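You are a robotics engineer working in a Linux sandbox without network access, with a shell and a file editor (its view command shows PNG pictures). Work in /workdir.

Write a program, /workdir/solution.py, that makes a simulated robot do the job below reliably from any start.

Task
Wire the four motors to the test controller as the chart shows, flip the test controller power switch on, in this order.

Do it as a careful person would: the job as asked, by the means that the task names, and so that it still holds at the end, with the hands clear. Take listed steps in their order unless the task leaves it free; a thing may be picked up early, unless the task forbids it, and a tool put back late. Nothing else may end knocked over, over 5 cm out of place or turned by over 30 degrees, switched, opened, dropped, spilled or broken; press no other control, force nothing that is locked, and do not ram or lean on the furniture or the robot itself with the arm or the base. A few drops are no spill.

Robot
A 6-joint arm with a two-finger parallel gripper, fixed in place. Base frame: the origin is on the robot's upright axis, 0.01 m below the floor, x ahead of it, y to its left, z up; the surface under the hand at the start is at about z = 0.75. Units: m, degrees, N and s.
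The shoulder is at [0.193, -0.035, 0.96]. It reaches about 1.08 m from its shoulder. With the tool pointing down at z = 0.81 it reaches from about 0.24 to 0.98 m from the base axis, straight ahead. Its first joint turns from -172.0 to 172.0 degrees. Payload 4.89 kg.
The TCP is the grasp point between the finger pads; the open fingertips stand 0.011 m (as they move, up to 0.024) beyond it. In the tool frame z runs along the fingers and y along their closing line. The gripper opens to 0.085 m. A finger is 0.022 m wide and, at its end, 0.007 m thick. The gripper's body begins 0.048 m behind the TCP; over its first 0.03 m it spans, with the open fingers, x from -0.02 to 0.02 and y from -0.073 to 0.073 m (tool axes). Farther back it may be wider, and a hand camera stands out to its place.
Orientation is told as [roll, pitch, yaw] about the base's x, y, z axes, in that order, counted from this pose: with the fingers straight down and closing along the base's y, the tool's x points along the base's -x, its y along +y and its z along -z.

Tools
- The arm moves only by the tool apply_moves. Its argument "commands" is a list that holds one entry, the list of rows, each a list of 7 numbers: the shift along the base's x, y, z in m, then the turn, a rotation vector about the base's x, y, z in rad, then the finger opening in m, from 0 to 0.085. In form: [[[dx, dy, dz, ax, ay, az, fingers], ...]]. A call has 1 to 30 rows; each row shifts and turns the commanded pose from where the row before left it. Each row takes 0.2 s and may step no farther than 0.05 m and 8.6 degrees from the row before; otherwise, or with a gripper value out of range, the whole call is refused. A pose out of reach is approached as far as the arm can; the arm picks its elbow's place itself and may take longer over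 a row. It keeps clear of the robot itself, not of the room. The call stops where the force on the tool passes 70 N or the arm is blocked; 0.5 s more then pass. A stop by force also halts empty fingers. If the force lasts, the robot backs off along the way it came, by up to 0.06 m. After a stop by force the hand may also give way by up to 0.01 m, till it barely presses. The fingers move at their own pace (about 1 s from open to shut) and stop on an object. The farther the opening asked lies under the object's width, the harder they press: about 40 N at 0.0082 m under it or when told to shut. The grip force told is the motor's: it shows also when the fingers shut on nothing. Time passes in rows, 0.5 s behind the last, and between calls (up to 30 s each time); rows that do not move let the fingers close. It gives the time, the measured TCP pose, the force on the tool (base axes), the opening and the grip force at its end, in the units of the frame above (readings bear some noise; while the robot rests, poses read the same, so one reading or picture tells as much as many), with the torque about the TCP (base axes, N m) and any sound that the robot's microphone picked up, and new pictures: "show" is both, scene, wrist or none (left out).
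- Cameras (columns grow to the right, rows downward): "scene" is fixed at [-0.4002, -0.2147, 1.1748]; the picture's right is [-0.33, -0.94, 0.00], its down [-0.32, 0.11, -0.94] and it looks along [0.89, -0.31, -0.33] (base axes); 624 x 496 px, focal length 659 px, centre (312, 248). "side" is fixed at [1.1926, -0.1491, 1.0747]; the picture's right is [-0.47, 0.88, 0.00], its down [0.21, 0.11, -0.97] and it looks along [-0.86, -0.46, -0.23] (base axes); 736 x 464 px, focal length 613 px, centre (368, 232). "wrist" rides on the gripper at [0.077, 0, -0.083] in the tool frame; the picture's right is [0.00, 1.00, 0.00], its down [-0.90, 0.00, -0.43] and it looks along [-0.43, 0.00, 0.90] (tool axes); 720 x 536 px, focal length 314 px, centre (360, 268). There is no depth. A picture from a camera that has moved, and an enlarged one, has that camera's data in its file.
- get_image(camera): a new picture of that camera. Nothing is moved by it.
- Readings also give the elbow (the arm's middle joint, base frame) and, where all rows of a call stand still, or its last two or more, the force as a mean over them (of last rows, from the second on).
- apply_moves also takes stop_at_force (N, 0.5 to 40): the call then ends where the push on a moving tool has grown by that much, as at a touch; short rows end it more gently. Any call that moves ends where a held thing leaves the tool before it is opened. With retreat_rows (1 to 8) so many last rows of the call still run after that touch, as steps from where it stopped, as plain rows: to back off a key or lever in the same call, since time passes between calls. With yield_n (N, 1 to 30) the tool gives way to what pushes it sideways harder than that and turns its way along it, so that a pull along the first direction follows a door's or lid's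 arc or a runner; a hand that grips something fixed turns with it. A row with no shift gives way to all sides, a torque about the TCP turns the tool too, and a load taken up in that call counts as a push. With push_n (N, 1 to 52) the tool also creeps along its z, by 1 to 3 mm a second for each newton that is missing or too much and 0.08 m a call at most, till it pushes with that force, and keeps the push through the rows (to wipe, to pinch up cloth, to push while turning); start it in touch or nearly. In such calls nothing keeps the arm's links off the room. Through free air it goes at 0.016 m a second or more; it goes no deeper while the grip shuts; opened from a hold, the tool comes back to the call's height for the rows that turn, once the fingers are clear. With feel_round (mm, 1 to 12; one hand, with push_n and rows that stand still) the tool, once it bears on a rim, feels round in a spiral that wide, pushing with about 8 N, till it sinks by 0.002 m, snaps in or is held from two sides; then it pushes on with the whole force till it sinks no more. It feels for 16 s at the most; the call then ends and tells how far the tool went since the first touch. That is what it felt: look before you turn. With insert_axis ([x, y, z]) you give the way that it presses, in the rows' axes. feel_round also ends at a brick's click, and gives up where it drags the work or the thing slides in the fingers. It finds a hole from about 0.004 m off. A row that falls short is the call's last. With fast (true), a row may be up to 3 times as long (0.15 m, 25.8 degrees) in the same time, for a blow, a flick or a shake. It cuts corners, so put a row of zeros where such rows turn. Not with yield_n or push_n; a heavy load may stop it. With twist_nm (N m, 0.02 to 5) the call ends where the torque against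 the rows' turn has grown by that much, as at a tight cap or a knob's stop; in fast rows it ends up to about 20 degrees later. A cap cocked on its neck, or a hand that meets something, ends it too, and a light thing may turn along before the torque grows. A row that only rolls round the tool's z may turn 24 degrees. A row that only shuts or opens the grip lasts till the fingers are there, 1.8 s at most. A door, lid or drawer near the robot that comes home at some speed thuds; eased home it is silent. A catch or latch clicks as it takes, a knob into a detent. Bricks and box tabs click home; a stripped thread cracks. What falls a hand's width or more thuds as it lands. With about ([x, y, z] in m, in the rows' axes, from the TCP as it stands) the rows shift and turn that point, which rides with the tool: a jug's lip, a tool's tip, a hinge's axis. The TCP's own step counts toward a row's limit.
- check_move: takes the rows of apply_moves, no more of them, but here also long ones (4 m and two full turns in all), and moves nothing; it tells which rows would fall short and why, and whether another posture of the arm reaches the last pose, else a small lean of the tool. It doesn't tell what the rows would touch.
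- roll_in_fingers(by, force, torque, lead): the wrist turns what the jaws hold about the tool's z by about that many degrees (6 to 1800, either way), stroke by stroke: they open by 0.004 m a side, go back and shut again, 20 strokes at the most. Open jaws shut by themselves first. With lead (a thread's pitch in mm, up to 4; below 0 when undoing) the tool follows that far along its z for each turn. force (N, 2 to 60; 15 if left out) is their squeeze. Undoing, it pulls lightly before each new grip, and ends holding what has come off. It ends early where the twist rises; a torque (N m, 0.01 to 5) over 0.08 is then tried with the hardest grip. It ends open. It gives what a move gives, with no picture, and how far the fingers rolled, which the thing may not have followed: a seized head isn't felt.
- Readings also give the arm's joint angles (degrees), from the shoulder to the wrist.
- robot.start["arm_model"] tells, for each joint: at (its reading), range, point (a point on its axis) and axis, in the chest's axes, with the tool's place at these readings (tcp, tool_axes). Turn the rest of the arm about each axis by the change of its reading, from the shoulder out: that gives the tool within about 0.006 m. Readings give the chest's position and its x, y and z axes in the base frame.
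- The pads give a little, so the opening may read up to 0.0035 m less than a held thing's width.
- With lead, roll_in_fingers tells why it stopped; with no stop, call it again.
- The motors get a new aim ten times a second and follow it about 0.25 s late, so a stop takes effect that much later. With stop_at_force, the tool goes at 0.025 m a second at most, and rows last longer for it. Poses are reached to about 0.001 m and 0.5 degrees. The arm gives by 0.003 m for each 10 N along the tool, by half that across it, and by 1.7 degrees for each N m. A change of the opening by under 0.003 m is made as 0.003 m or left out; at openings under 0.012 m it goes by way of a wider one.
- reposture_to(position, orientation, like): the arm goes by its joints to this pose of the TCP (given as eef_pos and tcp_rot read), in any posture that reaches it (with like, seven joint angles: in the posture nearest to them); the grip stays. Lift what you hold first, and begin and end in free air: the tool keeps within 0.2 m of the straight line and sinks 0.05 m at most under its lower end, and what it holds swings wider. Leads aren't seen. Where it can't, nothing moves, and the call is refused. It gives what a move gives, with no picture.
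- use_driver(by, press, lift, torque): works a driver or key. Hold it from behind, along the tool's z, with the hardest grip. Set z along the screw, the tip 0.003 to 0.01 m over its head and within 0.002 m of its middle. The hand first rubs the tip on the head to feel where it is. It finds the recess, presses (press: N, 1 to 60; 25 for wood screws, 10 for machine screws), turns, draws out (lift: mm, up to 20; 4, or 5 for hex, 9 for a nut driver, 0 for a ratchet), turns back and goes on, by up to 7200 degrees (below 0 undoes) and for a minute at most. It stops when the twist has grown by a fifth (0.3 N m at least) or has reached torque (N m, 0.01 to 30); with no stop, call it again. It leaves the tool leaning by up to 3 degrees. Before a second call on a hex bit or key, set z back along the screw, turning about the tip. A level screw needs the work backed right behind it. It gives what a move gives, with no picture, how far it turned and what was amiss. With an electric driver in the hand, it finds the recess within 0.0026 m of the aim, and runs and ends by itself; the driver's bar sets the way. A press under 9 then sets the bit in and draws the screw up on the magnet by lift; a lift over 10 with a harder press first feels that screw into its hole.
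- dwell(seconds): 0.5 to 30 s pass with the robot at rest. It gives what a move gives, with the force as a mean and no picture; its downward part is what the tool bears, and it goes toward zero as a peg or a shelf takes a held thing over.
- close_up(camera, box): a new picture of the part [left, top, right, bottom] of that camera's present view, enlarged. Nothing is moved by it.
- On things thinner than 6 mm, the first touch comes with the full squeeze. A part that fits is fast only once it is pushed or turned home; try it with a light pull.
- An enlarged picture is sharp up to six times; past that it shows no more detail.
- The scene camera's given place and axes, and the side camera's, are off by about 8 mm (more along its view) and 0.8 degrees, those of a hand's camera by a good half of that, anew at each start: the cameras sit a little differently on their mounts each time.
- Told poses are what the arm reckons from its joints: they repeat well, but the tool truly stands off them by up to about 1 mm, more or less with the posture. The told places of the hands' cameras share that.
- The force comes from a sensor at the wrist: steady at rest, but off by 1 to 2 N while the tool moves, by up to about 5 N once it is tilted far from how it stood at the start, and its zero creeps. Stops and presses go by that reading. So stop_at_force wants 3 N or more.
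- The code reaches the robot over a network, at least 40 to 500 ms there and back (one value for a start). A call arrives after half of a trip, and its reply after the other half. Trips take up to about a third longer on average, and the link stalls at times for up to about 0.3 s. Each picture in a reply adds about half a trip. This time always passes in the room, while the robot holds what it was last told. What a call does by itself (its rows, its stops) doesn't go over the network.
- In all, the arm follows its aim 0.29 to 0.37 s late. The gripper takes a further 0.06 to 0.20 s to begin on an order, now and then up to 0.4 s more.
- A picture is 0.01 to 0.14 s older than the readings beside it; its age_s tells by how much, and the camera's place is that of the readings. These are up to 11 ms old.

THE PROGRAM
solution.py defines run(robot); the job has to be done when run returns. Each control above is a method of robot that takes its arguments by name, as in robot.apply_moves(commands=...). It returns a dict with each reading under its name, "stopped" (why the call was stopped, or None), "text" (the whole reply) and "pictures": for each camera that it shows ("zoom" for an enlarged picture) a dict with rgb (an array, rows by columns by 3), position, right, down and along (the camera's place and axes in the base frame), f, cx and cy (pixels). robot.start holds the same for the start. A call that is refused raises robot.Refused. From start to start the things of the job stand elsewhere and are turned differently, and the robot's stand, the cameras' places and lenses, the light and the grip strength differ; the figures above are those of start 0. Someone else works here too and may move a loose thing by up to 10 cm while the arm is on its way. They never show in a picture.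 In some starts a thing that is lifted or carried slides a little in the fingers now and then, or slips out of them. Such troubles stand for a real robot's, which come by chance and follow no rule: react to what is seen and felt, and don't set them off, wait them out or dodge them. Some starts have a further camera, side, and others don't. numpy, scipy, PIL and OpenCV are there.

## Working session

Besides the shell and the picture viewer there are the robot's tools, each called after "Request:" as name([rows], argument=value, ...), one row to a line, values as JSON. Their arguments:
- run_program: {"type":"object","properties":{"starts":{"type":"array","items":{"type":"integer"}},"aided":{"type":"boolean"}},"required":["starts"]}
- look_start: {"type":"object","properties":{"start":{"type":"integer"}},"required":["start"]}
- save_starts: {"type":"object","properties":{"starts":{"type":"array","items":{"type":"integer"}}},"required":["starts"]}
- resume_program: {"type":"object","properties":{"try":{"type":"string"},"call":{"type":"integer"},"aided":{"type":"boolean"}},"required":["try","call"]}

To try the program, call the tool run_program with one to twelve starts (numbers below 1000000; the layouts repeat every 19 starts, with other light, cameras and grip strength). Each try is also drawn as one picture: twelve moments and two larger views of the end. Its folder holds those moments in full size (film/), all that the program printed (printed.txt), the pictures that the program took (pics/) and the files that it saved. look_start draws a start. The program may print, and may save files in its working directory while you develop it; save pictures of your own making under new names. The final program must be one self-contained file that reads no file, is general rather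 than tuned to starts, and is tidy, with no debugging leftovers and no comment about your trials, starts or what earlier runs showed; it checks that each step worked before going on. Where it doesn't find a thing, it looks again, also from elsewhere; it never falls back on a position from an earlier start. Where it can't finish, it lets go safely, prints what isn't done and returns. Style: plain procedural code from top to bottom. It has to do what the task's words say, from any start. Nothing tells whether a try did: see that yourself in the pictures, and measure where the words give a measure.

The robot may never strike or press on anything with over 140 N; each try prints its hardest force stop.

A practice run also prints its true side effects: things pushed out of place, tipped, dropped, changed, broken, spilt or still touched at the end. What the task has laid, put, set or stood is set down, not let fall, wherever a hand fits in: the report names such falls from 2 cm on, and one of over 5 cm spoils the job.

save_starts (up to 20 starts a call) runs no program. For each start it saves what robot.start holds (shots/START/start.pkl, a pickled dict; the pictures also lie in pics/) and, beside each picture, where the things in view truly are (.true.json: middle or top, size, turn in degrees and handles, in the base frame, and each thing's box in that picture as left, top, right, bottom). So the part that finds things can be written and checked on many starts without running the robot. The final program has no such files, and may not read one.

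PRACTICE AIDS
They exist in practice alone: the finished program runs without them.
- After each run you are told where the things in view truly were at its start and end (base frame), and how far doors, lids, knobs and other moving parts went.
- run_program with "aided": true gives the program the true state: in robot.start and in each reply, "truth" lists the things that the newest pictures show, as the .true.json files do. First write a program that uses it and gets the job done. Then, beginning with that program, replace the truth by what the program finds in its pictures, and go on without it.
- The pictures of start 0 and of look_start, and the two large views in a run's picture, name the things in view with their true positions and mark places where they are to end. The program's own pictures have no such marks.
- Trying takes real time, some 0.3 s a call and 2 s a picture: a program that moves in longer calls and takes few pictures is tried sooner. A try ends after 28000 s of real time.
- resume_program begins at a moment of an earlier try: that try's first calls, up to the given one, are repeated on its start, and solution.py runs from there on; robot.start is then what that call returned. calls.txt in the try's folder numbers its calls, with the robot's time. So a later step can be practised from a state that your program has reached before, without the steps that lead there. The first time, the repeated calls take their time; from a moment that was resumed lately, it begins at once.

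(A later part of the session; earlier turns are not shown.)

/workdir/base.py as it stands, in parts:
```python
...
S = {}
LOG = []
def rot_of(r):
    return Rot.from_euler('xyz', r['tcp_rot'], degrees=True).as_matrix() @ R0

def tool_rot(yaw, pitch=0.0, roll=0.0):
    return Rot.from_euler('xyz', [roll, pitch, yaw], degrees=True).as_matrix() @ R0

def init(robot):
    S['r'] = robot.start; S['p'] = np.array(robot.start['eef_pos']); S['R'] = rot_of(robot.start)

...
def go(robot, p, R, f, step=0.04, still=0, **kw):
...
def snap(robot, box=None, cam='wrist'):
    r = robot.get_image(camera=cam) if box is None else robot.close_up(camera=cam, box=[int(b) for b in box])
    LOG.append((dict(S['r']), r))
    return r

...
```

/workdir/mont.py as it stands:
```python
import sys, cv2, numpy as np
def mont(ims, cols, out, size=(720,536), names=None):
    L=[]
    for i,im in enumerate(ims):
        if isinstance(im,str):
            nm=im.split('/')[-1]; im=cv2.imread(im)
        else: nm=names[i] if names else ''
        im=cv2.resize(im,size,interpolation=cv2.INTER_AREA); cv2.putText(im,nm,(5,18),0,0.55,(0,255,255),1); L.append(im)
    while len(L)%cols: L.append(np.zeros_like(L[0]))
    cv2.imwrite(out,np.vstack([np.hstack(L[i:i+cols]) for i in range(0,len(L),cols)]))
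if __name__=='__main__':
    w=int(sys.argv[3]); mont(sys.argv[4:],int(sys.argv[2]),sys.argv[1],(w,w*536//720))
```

View /workdir/tmp/a.png

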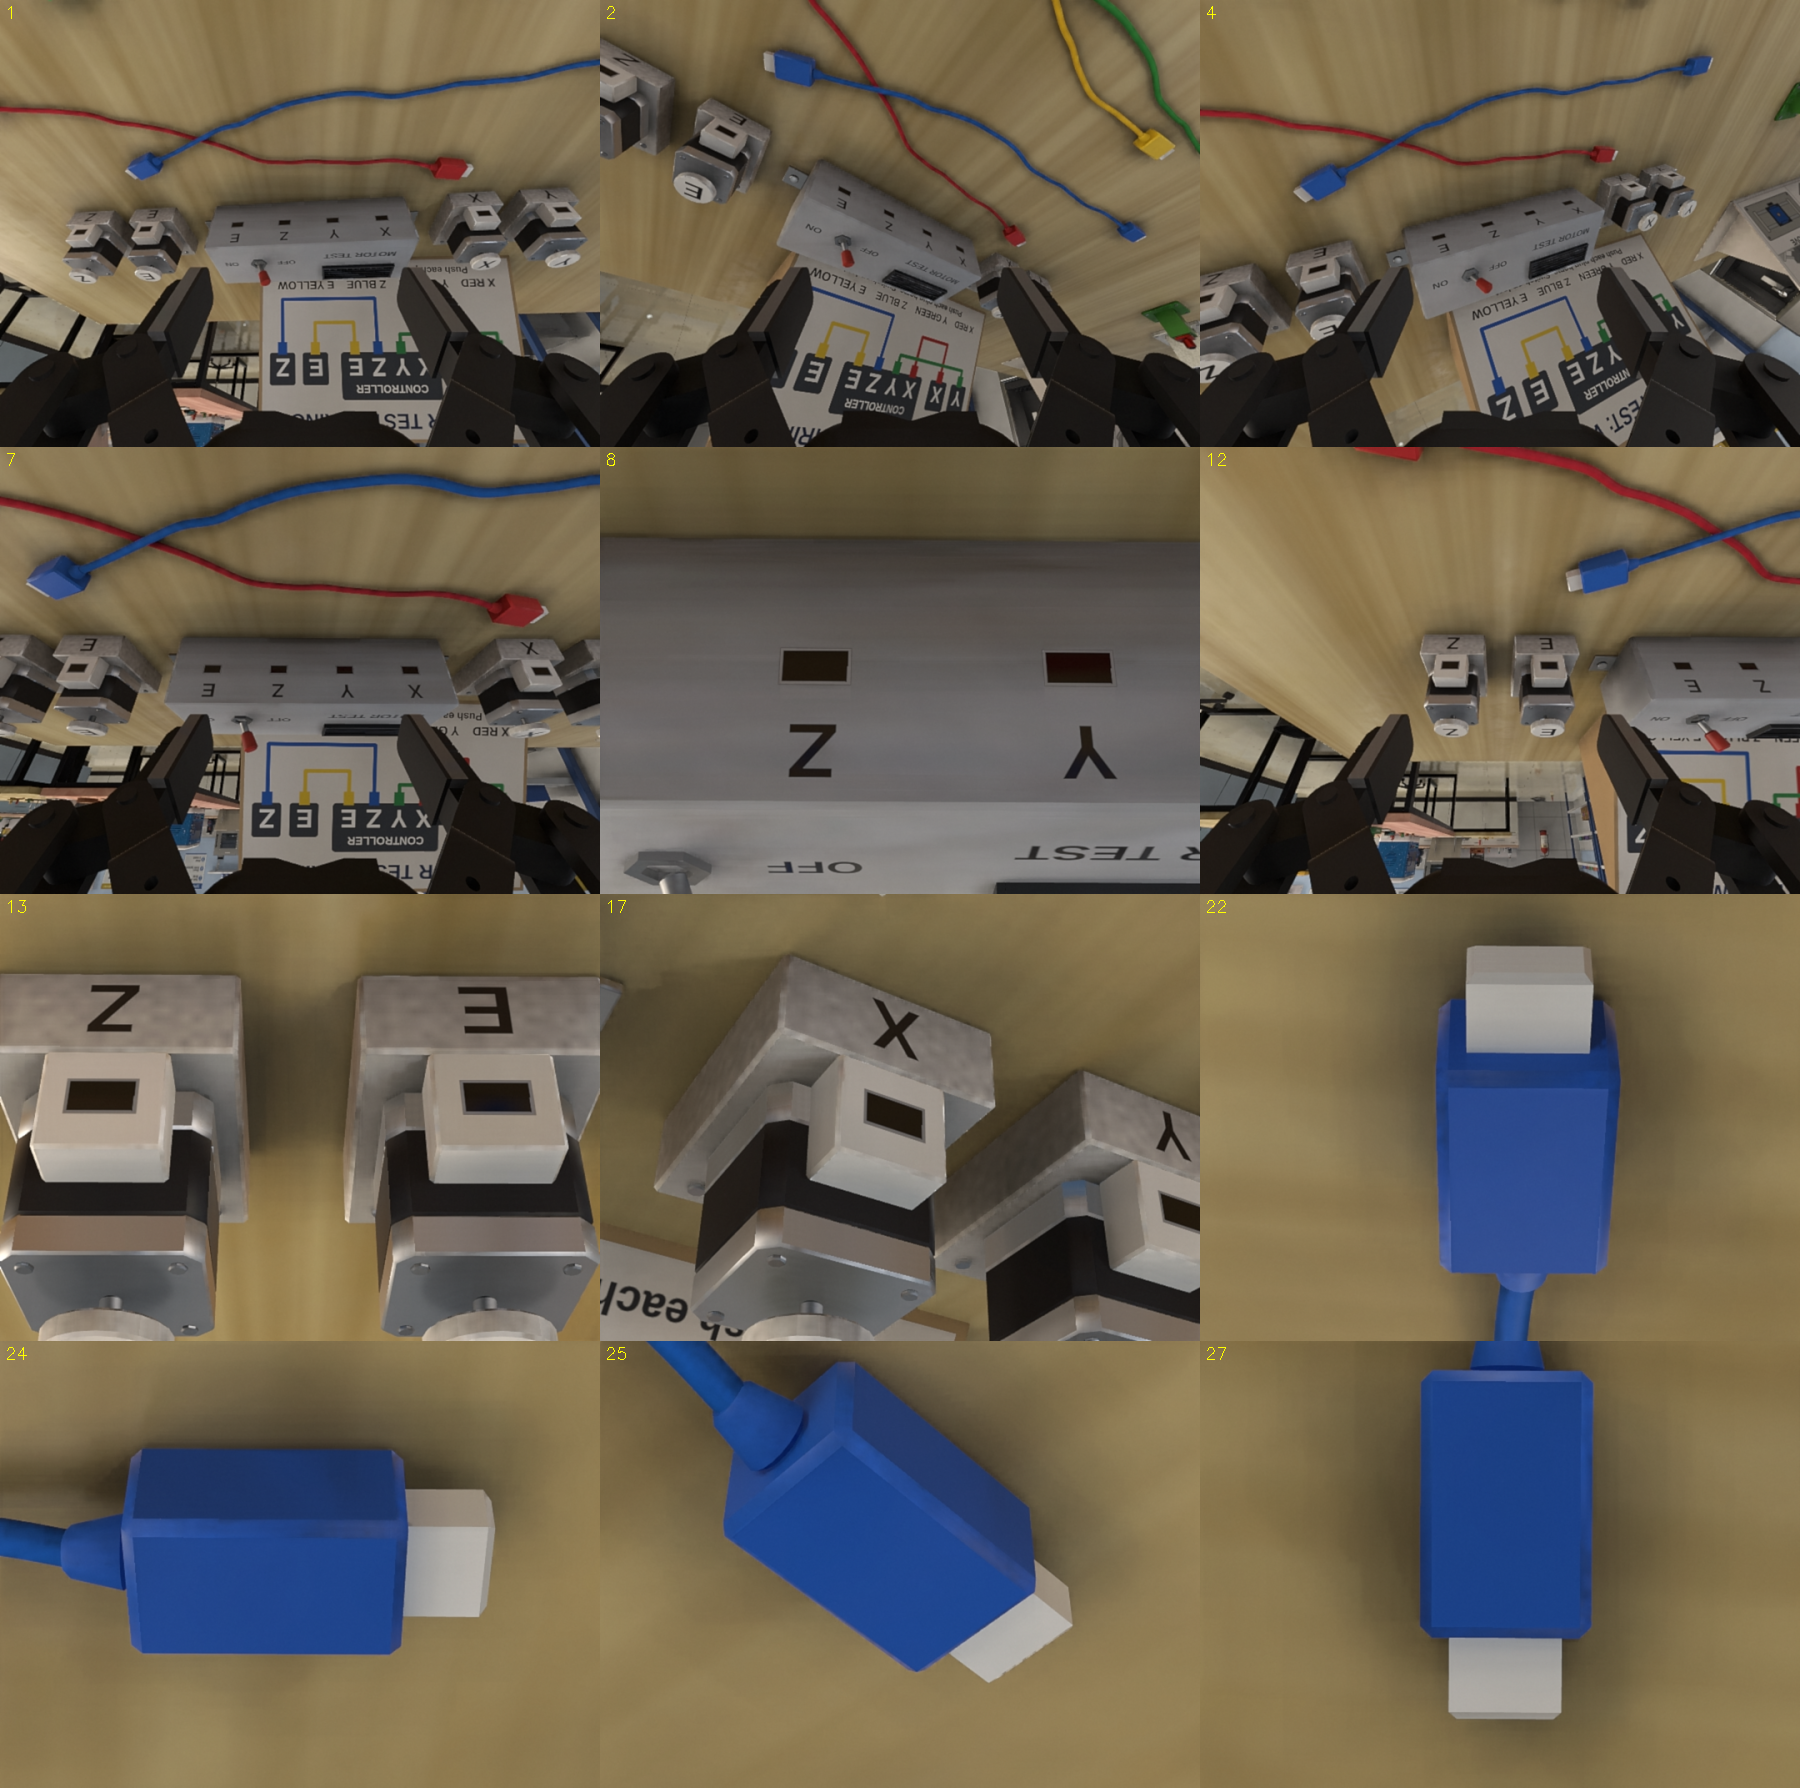

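```bash
cd /workdir && cat > cal1.py <<'EOF'
import pickle,cv2,numpy as np
from scipy import ndimage as ndi
from scipy.optimize import least_squares
from scipy.spatial.transform import Rotation as Rot
np.set_printoptions(precision=4,suppress=True,linewidth=160)
L=pickle.load(open('runs/003_start0/log.pkl','rb'))
P=[list(r['pictures'].values())[0] for _,r in L]
def cam(p,m=np.zeros(6)):
    A=np.array([p['right'],p['down'],p['along']]).T
    u,_,vt=np.linalg.svd(A); A=u@vt
    return p['position']+A@m[:3], A@Rot.from_rotvec(m[3:6]).as_matrix()
def proj(p,X,m=np.zeros(8)):
    c,A=cam(p,m); q=(np.atleast_2d(X)-c)@A
    n=q[:,:2]/q[:,2:]
    n=n*(1+m[6]+m[7]*(n**2).sum(1,keepdims=True))
    return n*p['f']+[p['cx']-.5,p['cy']-.5]
def blobs(p):
    g=p['rgb'].astype(np.float32).mean(2)
    k=int(p['f']*0.016/0.2)|1
    bg=cv2.morphologyEx(cv2.GaussianBlur(g,(0,0),0.8),cv2.MORPH_CLOSE,np.ones((k,k),np.uint8))
    lab,n=ndi.label(g<0.55*bg)
    out=[]
    for i,sl in enumerate(ndi.find_objects(lab)):
        y0,y1,x0,x1=sl[0].start-4,sl[0].stop+4,sl[1].start-4,sl[1].stop+4
        if y0<0 or x0<0 or y1>g.shape[0] or x1>g.shape[1]: continue
        m=lab[y0:y1,x0:x1]==i+1
        if m.sum()<8: continue
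        G=g[y0:y1,x0:x1]
        d1=ndi.binary_dilation(m,np.ones((3,3)));ring=ndi.binary_dilation(d1,iterations=1)&~d1
        hi=np.median(G[ring]);lo=np.percentile(G[m],30)
        w=np.clip((hi*0.85-G)/(hi*0.85-lo),0,1)*d1
        if w.sum()<4: continue
        yy,xx=np.mgrid[y0:y1,x0:x1]
        c=np.array([(w*xx).sum(),(w*yy).sum()])/w.sum()
        C=np.cov(np.array([xx.ravel(),yy.ravel()]),aweights=w.ravel(),ddof=0)
        fill=w.sum()/(12*np.sqrt(max(np.linalg.det(C),1e-6)))
        if fill>0.8 and lo<0.45*hi: out.append((c,w.sum(),fill))
    return out
if __name__=='__main__':
    p=P[1]
    px=np.array([[80,232],[141,229],[237,223],[284,222],[332,220],[380,218],[484,213],[560,210]])*1.2
    c,A=cam(p); d=(A@np.c_[(px-[360,268])/p['f'],np.ones(8)].T).T
    z=np.array([.785]*2+[.78]*4+[.785]*2)
    X=c+d*((z-c[2])/d[:,2])[:,None]
    B=[blobs(p) for p in P[:22]]
    m=np.zeros(8)
    for it,tol in enumerate([0.012,0.005,0.002,0.002,0.002]):
        obs=[]
        for i,b in enumerate(B):
            if not b: continue
            cs=np.array([x[0] for x in b]);uv=proj(P[i],X,m)
            for j in range(8):
                e=np.linalg.norm(cs-uv[j],axis=1)
                if e.min()<tol*P[i]['f']/0.25: obs.append((i,j,cs[e.argmin()]))
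        free=it==3
        def res(v):
            mm=v[:8].copy()
            if not free: mm[6:]=0
            XX=v[8:].reshape(8,3)
            return np.concatenate([(proj(P[i],XX[j],mm)[0]-c)*313.6/P[i]['f'] for i,j,c in obs])
        s=least_squares(res,np.r_[m,X.ravel()],loss='soft_l1',f_scale=0.3,x_scale=1e-3)
        m=s.x[:8];X=s.x[8:].reshape(8,3)
        if not free: m[6:]=0
        print(len(obs),np.sqrt((s.fun**2).mean()),np.median(abs(s.fun)),m[:3]*1000,np.degrees(m[3:6]),m[6:])
    print(X); print(np.linalg.norm(np.diff(X,axis=0),axis=1))
    r=s.fun.reshape(-1,2)
    for i in range(22):
        k=[n for n,o in enumerate(obs) if o[0]==i]
        if k: print(i,P[i]['f'],len(k),r[k].mean(0),r[k].std(0))
    u=X[5]-X[2];u/=np.linalg.norm(u);n=np.array([-u[1],u[0],0]);o=X[2:6].mean(0)
    print(np.degrees(np.arctan2(u[1],u[0])),o);print(np.c_[(X-o)@u,(X-o)@n,X[:,2]]); sw=np.array([0.38,-0.723,0.814])-o;print(sw@u,sw@n,sw[2])
    pickle.dump((m,X),open('tmp/cal0.pkl','wb'))
EOF
python3 cal1.py
```

```text
97 0.8499101235803064 0.10420811229897708 [-2.2402  1.4406 -0.599 ] [-0.0273 -0.0364  0.0242] [0. 0.]
96 0.15241655802463144 0.10304153251762768 [-2.2575  1.4715 -0.6017] [-0.0226 -0.037   0.0256] [0. 0.]
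96 0.15241655818467378 0.10304153488227094 [-2.2575  1.4715 -0.6017] [-0.0226 -0.037   0.0256] [0. 0.]
96 0.14848285222270935 0.0972776569086875 [-2.2548  1.558  -0.3551] [-0.0087 -0.0373  0.0254] [-0.0015  0.0002]
96 0.15241655811480254 0.10304153354973421 [-2.2575  1.4715 -0.6017] [-0.0226 -0.037   0.0256] [0. 0.]
[[ 0.1674 -0.7039  0.784 ]
 [ 0.2473 -0.6979  0.784 ]
 [ 0.3561 -0.6896  0.7841]
 [ 0.41   -0.6856  0.784 ]
 [ 0.4638 -0.6815  0.7842]
 [ 0.5177 -0.6774  0.7842]
 [ 0.6265 -0.6693  0.7844]
 [ 0.7064 -0.6634  0.7844]]
[0.0801 0.1091 0.054  0.054  0.054  0.1091 0.0801]
0 313.6 7 [-0.1417 -0.0088] [0.0484 0.0801]
1 313.6 8 [-0.0128  0.1808] [0.0892 0.0519]
2 313.6 5 [-0.0033 -0.0939] [0.0228 0.0503]
3 313.6 5 [ 0.2425 -0.1636] [0.0281 0.0753]
4 313.6 7 [-0.0165 -0.1848] [0.0427 0.0486]
5 313.6 7 [-0.0923 -0.1041] [0.073  0.0426]
6 313.6 7 [-0.0749  0.3864] [0.1292 0.0739]
7 313.6 6 [-0.0236  0.1442] [0.0662 0.0954]
8 1254.3 2 [-0.0279  0.1718] [0.0006 0.0615]
9 1254.3 1 [-0.0132  0.0792] [0. 0.]
10 313.6 8 [0.1076 0.1515] [0.0526 0.0632]
11 1254.3 2 [-0.0037  0.2585] [0.014  0.0213]
12 313.6 4 [ 0.0312 -0.2037] [0.1005 0.0521]
13 1254.3 2 [-0.0653 -0.069 ] [0.0516 0.0194]
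14 313.6 3 [-0.1097 -0.1404] [0.1196 0.095 ]
15 1254.3 2 [-0.0213 -0.2076] [0.0421 0.0122]
16 313.6 4 [ 0.0708 -0.1824] [0.078  0.0407]
17 1254.3 1 [ 0.1093 -0.0594] [0. 0.]
18 313.6 5 [-0.0177 -0.0036] [0.0698 0.0437]
19 1254.3 1 [ 0.0541 -0.0896] [0. 0.]
20 313.6 8 [ 0.0573 -0.0534] [0.0463 0.0644]
21 1254.3 1 [-0.1028  0.2971] [0. 0.]
4.335176544455269 [ 0.4369 -0.6835  0.7841]
[[-0.2703  0.      0.784 ]
 [-0.1902 -0.      0.784 ]
 [-0.081   0.      0.7841]
 [-0.027  -0.      0.784 ]
 [ 0.027  -0.      0.7842]
 [ 0.081   0.      0.7842]
 [ 0.1902 -0.0001  0.7844]
 [ 0.2702 -0.0003  0.7844]]
-0.0597175499560667 -0.03505475352765909 0.029869661414845594/workdir/cal1.py:31: RuntimeWarning: divide by zero encountered in divide
  w=np.clip((hi*0.85-G)/(hi*0.85-lo),0,1)*d1
/workdir/cal1.py:31: RuntimeWarning: invalid value encountered in divide
  w=np.clip((hi*0.85-G)/(hi*0.85-lo),0,1)*d1
numpy/linalg/_linalg.py:2431: RuntimeWarning: invalid value encountered in det
  r = _umath_linalg.det(a, signature=signature)
```

```bash
cd /workdir && cat base.py > solution.py; cat >> solution.py <<'EOF'

def fine(robot, p, R, f, n=2):
    for _ in range(n):
        S['p'] = np.array(S['r']['eef_pos']); S['R'] = rot_of(S['r'])
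        go(robot, p, R, f, still=1)

def zoom_at(robot, cam, X, w=104):
    p = robot.start['pictures'][cam]
    d = np.array(X) - p['position']
    u = p['cx'] + p['f'] * (d @ p['right']) / (d @ p['along']); v = p['cy'] + p['f'] * (d @ p['down']) / (d @ p['along'])
    return snap(robot, [u - w / 2, v - w * .4, u + w / 2, v + w * .4], cam)

def plugs(r, name):
    return [t for t in r['truth'] if t['name'] == name + ' plug']

def run(robot):
    init(robot)
    o = np.array([0.4369, -0.6835, 0.7841]); a = np.radians(4.335)
    u = np.array([np.cos(a), np.sin(a), 0]); n = np.array([-u[1], u[0], 0])
    up = np.array([0, 0, 1.0])
    Ri = tool_rot(-90 + 4.335)
    r = robot.start
    for k, s in enumerate([-0.2703, -0.027]):
        t = sorted(plugs(r, 'blue'), key=lambda t: t['centre'][0])[k]
        print(t)
        yaw = (t['yaw'] + 90 + 270) % 360 - 270
        d = np.array([np.cos(np.radians(yaw)), np.sin(np.radians(yaw)), 0])
        g = np.array(t['centre']) - d * 0.0065; g[2] = 0.75 + 0.025
        R = tool_rot(yaw)
        go(robot, g + up * 0.12, tool_rot(-90), 0.035)
        go(robot, g + up * 0.04, R, 0.035)
        fine(robot, g + up * 0.03, R, 0.035, 1)
        go(robot, g, R, 0.035, step=0.01)
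        snap(robot, [270, 268, 450, 402])
        go(robot, g, R, 0.0)
        snap(robot, [270, 268, 450, 402])
        go(robot, g + up * 0.04, R, 0.0, step=0.02)
        mouth = o + u * s
        h = mouth + up * 0.018 + n * 0.025
        go(robot, h + n * 0.03 + up * 0.01, Ri, 0.0, step=0.02)
        fine(robot, h + n * 0.02, Ri, 0.0, 2)
        print(plugs(snap(robot, [270, 288, 450, 422]), 'blue'))
        fine(robot, h + n * 0.003, Ri, 0.0, 3)
        snap(robot, [270, 288, 450, 422])
        zoom_at(robot, 'scene', mouth)
        for i in range(12):
            r = go(robot, S['p'] - n * 0.0015, S['R'], 0.0, still=2)
            if np.array(r['force']) @ n > 40: break
        snap(robot, [270, 288, 450, 422])
        print(plugs(zoom_at(robot, 'scene', mouth), 'blue'))
        go(robot, S['p'] + n * (np.array(r['force']) @ n) * 0.00015, S['R'], 0.0, still=2)
        go(robot, S['p'], S['R'], 0.03)
        snap(robot, [270, 288, 450, 422])
        go(robot, S['p'] + up * 0.1 + n * 0.02, Ri, 0.03)
        zoom_at(robot, 'scene', mouth)
        r = snap(robot, cam='scene')
        print(plugs(r, 'blue'))
    pickle.dump(LOG, open('log.pkl', 'wb'))
EOF
```

```text
(no output)
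```

Request:
run_program(starts=[0], aided=true)

```text
start 0: the program ran to its end; ended at 108 s after 74 calls; force stops 0; side effects: none; picture: runs/004_start0/film.png
truly, at the start (base frame, m): red lead middle [0.364, -0.605, 0.753]; red plug middle [0.586, -0.631, 0.757], turned -97.0 degrees; red plug middle [0.143, -0.566, 0.757], turned 86.0 degrees; green lead middle [0.499, -0.447, 0.754]; green plug middle [0.722, -0.421, 0.757], turned -84.0 degrees; green plug middle [0.277, -0.485, 0.757], turned 102.0 degrees; blue lead middle [0.479, -0.564, 0.753]; blue plug middle [0.701, -0.525, 0.757], turned -80.0 degrees; blue plug middle [0.265, -0.63, 0.757], turned 116.0 degrees; yellow lead middle [0.353, -0.458, 0.753]; yellow plug middle [0.573, -0.465, 0.757], turned -78.0 degrees; yellow plug middle [0.131, -0.442, 0.757], turned 92.0 degrees; test controller power switch middle [0.387, -0.722, 0.832], turned to -22.0 degrees (shut -22.0, open 22.0)
truly, at the end (base frame, m): red lead middle [0.364, -0.605, 0.753]; red plug middle [0.586, -0.631, 0.757], turned -97.0 degrees; red plug middle [0.143, -0.566, 0.757], turned 86.0 degrees; green lead middle [0.499, -0.447, 0.754]; green plug middle [0.722, -0.421, 0.757], turned -84.0 degrees; green plug middle [0.277, -0.485, 0.757], turned 102.0 degrees; blue lead middle [0.278, -0.58, 0.765]; blue plug middle [0.41, -0.676, 0.783], turned -176.0 degrees; blue plug middle [0.167, -0.694, 0.784], turned -176.0 degrees; yellow lead middle [0.353, -0.458, 0.753]; yellow plug middle [0.573, -0.465, 0.757], turned -78.0 degrees; yellow plug middle [0.131, -0.442, 0.757], turned 92.0 degrees; test controller power switch middle [0.387, -0.722, 0.832], turned to -22.0 degrees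 (shut -22.0, open 22.0); wiring chart middle [0.561, -0.885, 0.863], turned -178.0 degrees
truly, parts that move: test controller power switch turns from -22 (shut) to 22 (open) degrees: -22 at the start, -22 to -22 on the way, -22 at the end
ning: 0.018 | grip_force: 40.1
want [ 0.4088 -0.6696  0.8021] time: 92.7 | eef_pos: [0.4089, -0.6651, 0.8019] | tcp_rot: [0.0, 0.5, -85.5] | force: [-0.8, 12.8, 0.8] | mean force: [-0.77, 12.55, 0.38] | ft_torque: [0.2, 0.06, 0.0] | opening: 0.018 | grip_force: 39.9
want [ 0.4089 -0.6711  0.8021] time: 94.3 | eef_pos: [0.4089, -0.666, 0.8018] | tcp_rot: [-0.1, 0.7, -85.6] | force: [-2.2, 14.9, 0.9] | mean force: [-2.24, 14.61, 0.9] | ft_torque: [0.21, 0.09, -0.02] | opening: 0.018 | grip_force: 40.1
want [ 0.409  -0.6726  0.8021] time: 96.0 | eef_pos: [0.4089, -0.6661, 0.8019] | tcp_rot: [-0.1, 0.9, -85.6] | force: [-2.5, 19.0, 2.1] | mean force: [-2.24, 18.77, 1.8] | ft_torque: [0.27, 0.04, -0.02] | opening: 0.018 | grip_force: 39.9
want [ 0.4091 -0.6741  0.8021] time: 97.6 | eef_pos: [0.4092, -0.6698, 0.802] | tcp_rot: [-0.1, 0.6, -85.6] | force: [-2.0, 12.4, -0.3] | mean force: [-2.29, 13.95, -0.03] | ft_torque: [0.23, 0.11, -0.02] | opening: 0.018 | grip_force: 39.5 | heard: snap
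want [ 0.4092 -0.6756  0.8021] time: 99.2 | eef_pos: [0.4092, -0.6699, 0.8021] | tcp_rot: [-0.1, 0.8, -85.7] | force: [-3.0, 17.6, 2.3] | mean force: [-2.86, 17.24, 2.07] | ft_torque: [0.29, 0.09, -0.08] | opening: 0.018 | grip_force: 39.9
[{'name': 'blue plug', 'centre': [0.41, -0.676, 0.783], 'size': [0.018, 0.014, 0.037], 'yaw': -176.0, 'tilt': 93, 'foot_top_z': [0.775, 0.791]}, {'name': 'blue plug', 'centre': [0.167, -0.694, 0.784], 'size': [0.018, 0.014, 0.037], 'yaw': -176.0, 'tilt': 88, 'foot_top_z': [0.777, 0.792]}]
want [ 0.409  -0.6729  0.8021] time: 101.9 | eef_pos: [0.4092, -0.6698, 0.802] | tcp_rot: [0.0, 0.7, -85.7] | force: [-1.2, 10.8, 1.0] | mean force: [-1.18, 10.76, 0.99] | ft_torque: [0.26, 0.09, -0.04] | opening: 0.018 | grip_force: 39.8
want [ 0.409  -0.6729  0.8021] time: 104.4 | eef_pos: [0.4092, -0.6698, 0.802] | tcp_rot: [0.0, 0.7, -85.7] | force: [0.2, 0.4, -0.5] | mean force: [0.31, 0.36, -0.28] | ft_torque: [-0.04, 0.04, 0.01] | opening: 0.0295 | grip_force: 0.1
want [ 0.4075 -0.653   0.9021] time: 106.6 | eef_pos: [0.4075, -0.6529, 0.9026] | tcp_rot: [0.1, -0.3, -85.7] | force: [0.6, -0.5, -0.2] | ft_torque: [0.09, 0.1, -0.01] | opening: 0.0295 | grip_force: 0.0
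[{'name': 'blue plug', 'centre': [0.41, -0.676, 0.783], 'size': [0.018, 0.014, 0.037], 'yaw': -176.0, 'tilt': 93, 'foot_top_z': [0.775, 0.791]}, {'name': 'blue plug', 'centre': [0.167, -0.694, 0.784], 'size': [0.018, 0.014, 0.037], 'yaw': -176.0, 'tilt': 88, 'foot_top_z': [0.777, 0.792]}]
```

```bash
cd /workdir; sed -e 's/| force: [^|]*| mean/|/' -e 's/want //; s/eef_pos: //; s/tcp_rot: //; s/ft_torque/T/; s/opening/o/; s/grip_force/g/' runs/004_start0/printed.txt | cut -c1-230 | head -58; python3 - <<'EOF'
import pickle,cv2,numpy as np
from mont import mont
L=pickle.load(open('runs/004_start0/log.pkl','rb'))
ims=[list(r['pictures'].values())[0]['rgb'][:,:,::-1].copy() for _,r in L]
print(len(ims))
k=(1,2,3,4,5,8,9,12,13,15,18,19)
mont([ims[i] for i in k],4,'tmp/a.png',(480,357),[str(i) for i in k])
EOF
```

```text
{'name': 'blue plug', 'centre': [0.265, -0.63, 0.757], 'size': [0.018, 0.014, 0.037], 'yaw': 116.0, 'tilt': 88, 'foot_top_z': [0.75, 0.765]}
[ 0.2708 -0.6272  0.895 ] time: 3.3 | [0.2705, -0.6266, 0.8956] | [0.0, 0.2, -89.8] | force: [0.1, -0.7, 0.0] | T: [0.09, 0.01, 0.01] | o: 0.0356 | g: 0.1
[ 0.2708 -0.6272  0.815 ] time: 6.2 | [0.2701, -0.6267, 0.8157] | [-0.1, 0.2, -154.0] | force: [0.3, -0.4, 0.4] | T: [0.08, 0.04, 0.01] | o: 0.0356 | g: 0.0
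[ 0.2708 -0.6272  0.805 ] time: 7.6 | [0.2715, -0.6272, 0.8046] | [0.2, -0.2, -153.9] | force: [0.8, -0.1, 0.1] | T: [0.03, 0.12, 0.01] | o: 0.0356 | g: 0.1
[ 0.2708 -0.6272  0.775 ] time: 9.4 | [0.2713, -0.6272, 0.7748] | [0.3, -0.2, -154.0] | force: [0.0, 0.2, -0.2] | T: [-0.02, 0.01, 0.01] | o: 0.0356 | g: 0.1
[ 0.2708 -0.6272  0.775 ] time: 11.7 | [0.2713, -0.6272, 0.7748] | [0.3, -0.2, -154.0] | force: [0.18, 0.13, 0.14] | T: [0.02, -0.01, 0.03] | o: 0.018 | g: 40.0
[ 0.2708 -0.6272  0.815 ] time: 14.0 | [0.2713, -0.6273, 0.8147] | [0.3, -0.2, -154.0] | force: [0.2, 0.3, -0.9] | T: [-0.03, 0.02, -0.01] | o: 0.018 | g: 39.8
[ 0.1632 -0.6491  0.8121] time: 16.8 | [0.1634, -0.649, 0.8116] | [0.2, -0.2, -85.9] | force: [0.4, -0.2, -0.1] | T: [0.06, 0.05, 0.01] | o: 0.018 | g: 40.3
[ 0.164  -0.6591  0.8021] time: 18.2 | [0.1639, -0.6587, 0.8027] | [0.0, 0.1, -85.5] | force: [0.4, 0.3, -0.6] | T: [-0.02, 0.06, 0.01] | o: 0.018 | g: 40.2
[ 0.164  -0.6591  0.8021] time: 19.7 | [0.1639, -0.6588, 0.8016] | [0.0, 0.1, -85.5] | force: [0.8, 0.2, -0.4] | T: [-0.02, 0.11, 0.01] | o: 0.018 | g: 39.8
[{'name': 'blue plug', 'centre': [0.537, -0.54, 0.757], 'size': [0.018, 0.014, 0.037], 'yaw': -91.0, 'tilt': 90, 'foot_top_z': [0.75, 0.764]}, {'name': 'blue plug', 'centre': [0.164, -0.665, 0.784], 'size': [0.018, 0.014, 0.037], 
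[ 0.1653 -0.676   0.8021] time: 21.7 | [0.1653, -0.6765, 0.8024] | [-0.2, -0.2, -86.0] | force: [0.4, 0.0, -0.9] | T: [0.01, 0.07, -0.01] | o: 0.018 | g: 39.7
[ 0.1653 -0.676   0.8021] time: 23.2 | [0.1658, -0.6756, 0.8023] | [0.1, 0.3, -85.4] | force: [0.6, 0.4, -0.2] | T: [-0.05, 0.08, -0.02] | o: 0.018 | g: 39.8
[ 0.1653 -0.676   0.8021] time: 24.7 | [0.1655, -0.6764, 0.8013] | [-0.1, -0.1, -85.9] | force: [0.5, 0.0, -0.7] | T: [0.02, 0.07, 0.0] | o: 0.018 | g: 40.2
[ 0.1654 -0.6775  0.8021] time: 27.4 | [0.165, -0.6777, 0.8014] | [-0.1, -0.1, -85.9] | force: [0.59, -0.16, -0.56] | T: [0.01, 0.08, -0.01] | o: 0.018 | g: 39.7
[ 0.1655 -0.679   0.8021] time: 29.0 | [0.1652, -0.6795, 0.8022] | [-0.1, -0.2, -85.9] | force: [0.24, 0.82, 1.02] | T: [0.0, 0.1, -0.02] | o: 0.018 | g: 40.0
[ 0.1656 -0.6805  0.8021] time: 30.6 | [0.1652, -0.6796, 0.8022] | [-0.1, 0.0, -85.8] | force: [1.08, 2.45, 0.56] | T: [0.11, 0.06, 0.0] | o: 0.018 | g: 39.5
[ 0.1657 -0.682   0.8021] time: 32.2 | [0.1653, -0.68, 0.8022] | [-0.2, 0.1, -85.9] | force: [-0.17, 5.87, 1.52] | T: [0.1, 0.07, -0.03] | o: 0.018 | g: 39.7
[ 0.1658 -0.6835  0.8021] time: 34.0 | [0.1654, -0.6803, 0.8023] | [-0.1, 0.4, -85.8] | force: [1.45, 11.28, 2.72] | T: [0.15, 0.08, -0.02] | o: 0.018 | g: 40.0
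[ 0.1659 -0.685   0.8021] time: 35.6 | [0.1658, -0.6817, 0.8023] | [0.2, 0.3, -85.8] | force: [0.67, 13.26, 3.79] | T: [0.08, 0.09, 0.01] | o: 0.018 | g: 39.8
[ 0.1661 -0.6865  0.8021] time: 37.2 | [0.1658, -0.6827, 0.8024] | [0.3, 0.4, -85.7] | force: [1.24, 14.16, 3.07] | T: [0.15, 0.07, 0.05] | o: 0.018 | g: 40.0
[ 0.1662 -0.688   0.8021] time: 38.9 | [0.1659, -0.6838, 0.8025] | [0.3, 0.4, -85.7] | force: [0.73, 16.93, 5.12] | T: [0.11, 0.07, 0.03] | o: 0.018 | g: 39.9
[ 0.1663 -0.6895  0.8021] time: 40.5 | [0.166, -0.6839, 0.8026] | [0.2, 0.6, -85.8] | force: [-0.12, 19.98, 4.14] | T: [0.22, 0.01, 0.02] | o: 0.018 | g: 39.5
[ 0.1664 -0.691   0.8021] time: 42.1 | [0.1659, -0.684, 0.8026] | [0.3, 0.7, -85.7] | force: [0.04, 23.82, 6.55] | T: [0.22, 0.06, 0.03] | o: 0.018 | g: 39.8
[ 0.1665 -0.6925  0.8021] time: 43.8 | [0.1661, -0.6877, 0.8021] | [0.2, 0.5, -85.7] | force: [-0.26, 18.32, 4.12] | T: [0.22, 0.11, 0.04] | o: 0.018 | g: 39.7 | heard: snap
[ 0.1666 -0.694   0.8021] time: 45.4 | [0.1661, -0.6877, 0.8021] | [0.2, 0.5, -85.6] | force: [-0.82, 20.7, 3.72] | T: [0.08, 0.01, 0.07] | o: 0.018 | g: 40.1
[{'name': 'blue plug', 'centre': [0.531, -0.54, 0.757], 'size': [0.018, 0.014, 0.037], 'yaw': -91.0, 'tilt': 90, 'foot_top_z': [0.75, 0.764]}, {'name': 'blue plug', 'centre': [0.167, -0.694, 0.785], 'size': [0.018, 0.014, 0.037], 
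[ 0.1664 -0.6908  0.8021] time: 48.2 | [0.1661, -0.6877, 0.802] | [0.3, 0.3, -85.7] | force: [0.46, 13.26, 2.4] | T: [0.11, 0.05, 0.05] | o: 0.018 | g: 39.5
[ 0.1664 -0.6908  0.8021] time: 50.0 | [0.1661, -0.6876, 0.802] | [0.3, 0.2, -85.7] | force: [0.34, 0.23, -0.09] | T: [0.01, 0.05, -0.02] | o: 0.0295 | g: 0.0
[ 0.1649 -0.6708  0.9021] time: 52.1 | [0.1642, -0.6717, 0.9014] | [0.1, -0.3, -85.7] | force: [0.4, 0.2, -0.7] | T: [-0.02, 0.06, -0.01] | o: 0.0295 | g: 0.0
[{'name': 'blue plug', 'centre': [0.531, -0.54, 0.757], 'size': [0.018, 0.014, 0.037], 'yaw': -91.0, 'tilt': 90, 'foot_top_z': [0.75, 0.764]}, {'name': 'blue plug', 'centre': [0.167, -0.694, 0.785], 'size': [0.018, 0.014, 0.037], 
{'name': 'blue plug', 'centre': [0.531, -0.54, 0.757], 'size': [0.018, 0.014, 0.037], 'yaw': -91.0, 'tilt': 90, 'foot_top_z': [0.75, 0.764]}
[ 0.5245 -0.5399  0.895 ] time: 56.2 | [0.5241, -0.5405, 0.8945] | [0.0, -0.1, -90.0] | force: [0.0, -0.6, -0.4] | T: [0.09, -0.02, -0.01] | o: 0.0347 | g: 0.1
[ 0.5245 -0.5399  0.815 ] time: 59.7 | [0.5244, -0.5403, 0.814] | [0.3, -0.1, -1.2] | force: [0.4, -0.6, 0.0] | T: [0.1, 0.06, 0.01] | o: 0.0347 | g: 0.1
[ 0.5245 -0.5399  0.805 ] time: 61.1 | [0.5244, -0.5397, 0.8054] | [-0.2, 0.1, -0.7] | force: [0.3, 0.0, 0.1] | T: [0.03, 0.05, 0.02] | o: 0.0347 | g: 0.1
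[ 0.5245 -0.5399  0.775 ] time: 63.0 | [0.5245, -0.5398, 0.7752] | [-0.2, 0.1, -0.7] | force: [0.4, -0.1, -0.2] | T: [0.04, 0.05, 0.02] | o: 0.0347 | g: 0.1
[ 0.5245 -0.5399  0.775 ] time: 65.3 | [0.5245, -0.5398, 0.7752] | [-0.2, 0.1, -0.7] | force: [0.33, -0.03, 0.05] | T: [0.01, 0.02, 0.01] | o: 0.018 | g: 40.1
[ 0.5245 -0.5399  0.815 ] time: 67.6 | [0.5244, -0.5401, 0.8153] | [-0.2, 0.1, -0.7] | force: [0.3, -0.4, -0.7] | T: [0.08, 0.05, -0.01] | o: 0.018 | g: 39.6
[ 0.4058 -0.6307  0.8121] time: 70.8 | [0.4054, -0.6312, 0.812] | [-0.4, -0.3, -85.5] | force: [0.6, -0.1, -0.4] | T: [0.04, 0.1, 0.01] | o: 0.018 | g: 39.9
[ 0.4066 -0.6407  0.8021] time: 72.2 | [0.4067, -0.6413, 0.8019] | [0.3, 0.0, -85.5] | force: [0.2, -0.1, -0.4] | T: [0.04, 0.05, 0.02] | o: 0.018 | g: 39.7
[ 0.4066 -0.6407  0.8021] time: 73.7 | [0.407, -0.6402, 0.8021] | [-0.2, 0.2, -85.9] | force: [0.5, -0.3, -0.3] | T: [0.07, 0.08, -0.01] | o: 0.018 | g: 40.1
[{'name': 'blue plug', 'centre': [0.407, -0.646, 0.783], 'size': [0.018, 0.014, 0.037], 'yaw': -176.0, 'tilt': 94, 'foot_top_z': [0.775, 0.791]}, {'name': 'blue plug', 'centre': [0.167, -0.694, 0.784], 'size': [0.018, 0.014, 0.037
[ 0.4079 -0.6576  0.8021] time: 75.6 | [0.4071, -0.6578, 0.8019] | [0.3, -0.1, -85.4] | force: [0.5, -0.1, 0.0] | T: [0.03, 0.09, -0.01] | o: 0.018 | g: 39.7
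[ 0.4079 -0.6576  0.8021] time: 77.0 | [0.4083, -0.6578, 0.802] | [-0.2, 0.2, -85.9] | force: [0.4, -0.1, -0.2] | T: [0.03, 0.07, 0.0] | o: 0.018 | g: 39.7
[ 0.4079 -0.6576  0.8021] time: 78.5 | [0.4083, -0.6578, 0.802] | [-0.2, 0.1, -85.9] | force: [-0.1, 0.1, -0.3] | T: [0.0, -0.01, -0.01] | o: 0.018 | g: 39.5
[ 0.408  -0.6591  0.8021] time: 81.2 | [0.4079, -0.6588, 0.802] | [-0.2, 0.1, -85.9] | force: [0.12, 0.26, -0.46] | T: [0.0, 0.04, 0.0] | o: 0.018 | g: 40.3
[ 0.4081 -0.6606  0.8021] time: 82.8 | [0.4088, -0.66, 0.8029] | [-0.2, 0.1, -85.9] | force: [0.08, 0.13, -0.18] | T: [0.01, 0.08, 0.0] | o: 0.018 | g: 40.1
[ 0.4082 -0.6621  0.8021] time: 84.5 | [0.4078, -0.6615, 0.8015] | [0.1, -0.1, -85.5] | force: [0.48, 0.97, -1.35] | T: [0.09, 0.06, 0.02] | o: 0.018 | g: 39.7
[ 0.4083 -0.6636  0.8021] time: 86.1 | [0.4082, -0.662, 0.8015] | [-0.1, 0.1, -85.6] | force: [-0.61, 2.77, -2.12] | T: [0.09, 0.12, -0.03] | o: 0.018 | g: 39.9
[ 0.4084 -0.6651  0.8021] time: 87.7 | [0.4087, -0.6633, 0.8017] | [0.0, 0.3, -85.6] | force: [-0.72, 5.36, -1.56] | T: [0.12, 0.13, -0.02] | o: 0.018 | g: 39.5
[ 0.4085 -0.6666  0.8021] time: 89.3 | [0.4087, -0.6638, 0.8017] | [0.0, 0.4, -85.6] | force: [-1.03, 8.87, -0.65] | T: [0.18, 0.07, -0.01] | o: 0.018 | g: 40.4
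[ 0.4087 -0.6681  0.8021] time: 91.0 | [0.4088, -0.6648, 0.8018] | [0.0, 0.5, -85.5] | force: [-0.57, 10.47, -0.21] | T: [0.14, 0.07, 0.01] | o: 0.018 | g: 40.1
[ 0.4088 -0.6696  0.8021] time: 92.7 | [0.4089, -0.6651, 0.8019] | [0.0, 0.5, -85.5] | force: [-0.77, 12.55, 0.38] | T: [0.2, 0.06, 0.0] | o: 0.018 | g: 39.9
[ 0.4089 -0.6711  0.8021] time: 94.3 | [0.4089, -0.666, 0.8018] | [-0.1, 0.7, -85.6] | force: [-2.24, 14.61, 0.9] | T: [0.21, 0.09, -0.02] | o: 0.018 | g: 40.1
[ 0.409  -0.6726  0.8021] time: 96.0 | [0.4089, -0.6661, 0.8019] | [-0.1, 0.9, -85.6] | force: [-2.24, 18.77, 1.8] | T: [0.27, 0.04, -0.02] | o: 0.018 | g: 39.9
[ 0.4091 -0.6741  0.8021] time: 97.6 | [0.4092, -0.6698, 0.802] | [-0.1, 0.6, -85.6] | force: [-2.29, 13.95, -0.03] | T: [0.23, 0.11, -0.02] | o: 0.018 | g: 39.5 | heard: snap
[ 0.4092 -0.6756  0.8021] time: 99.2 | [0.4092, -0.6699, 0.8021] | [-0.1, 0.8, -85.7] | force: [-2.86, 17.24, 2.07] | T: [0.29, 0.09, -0.08] | o: 0.018 | g: 39.9
[{'name': 'blue plug', 'centre': [0.41, -0.676, 0.783], 'size': [0.018, 0.014, 0.037], 'yaw': -176.0, 'tilt': 93, 'foot_top_z': [0.775, 0.791]}, {'name': 'blue plug', 'centre': [0.167, -0.694, 0.784], 'size': [0.018, 0.014, 0.037]
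20
```

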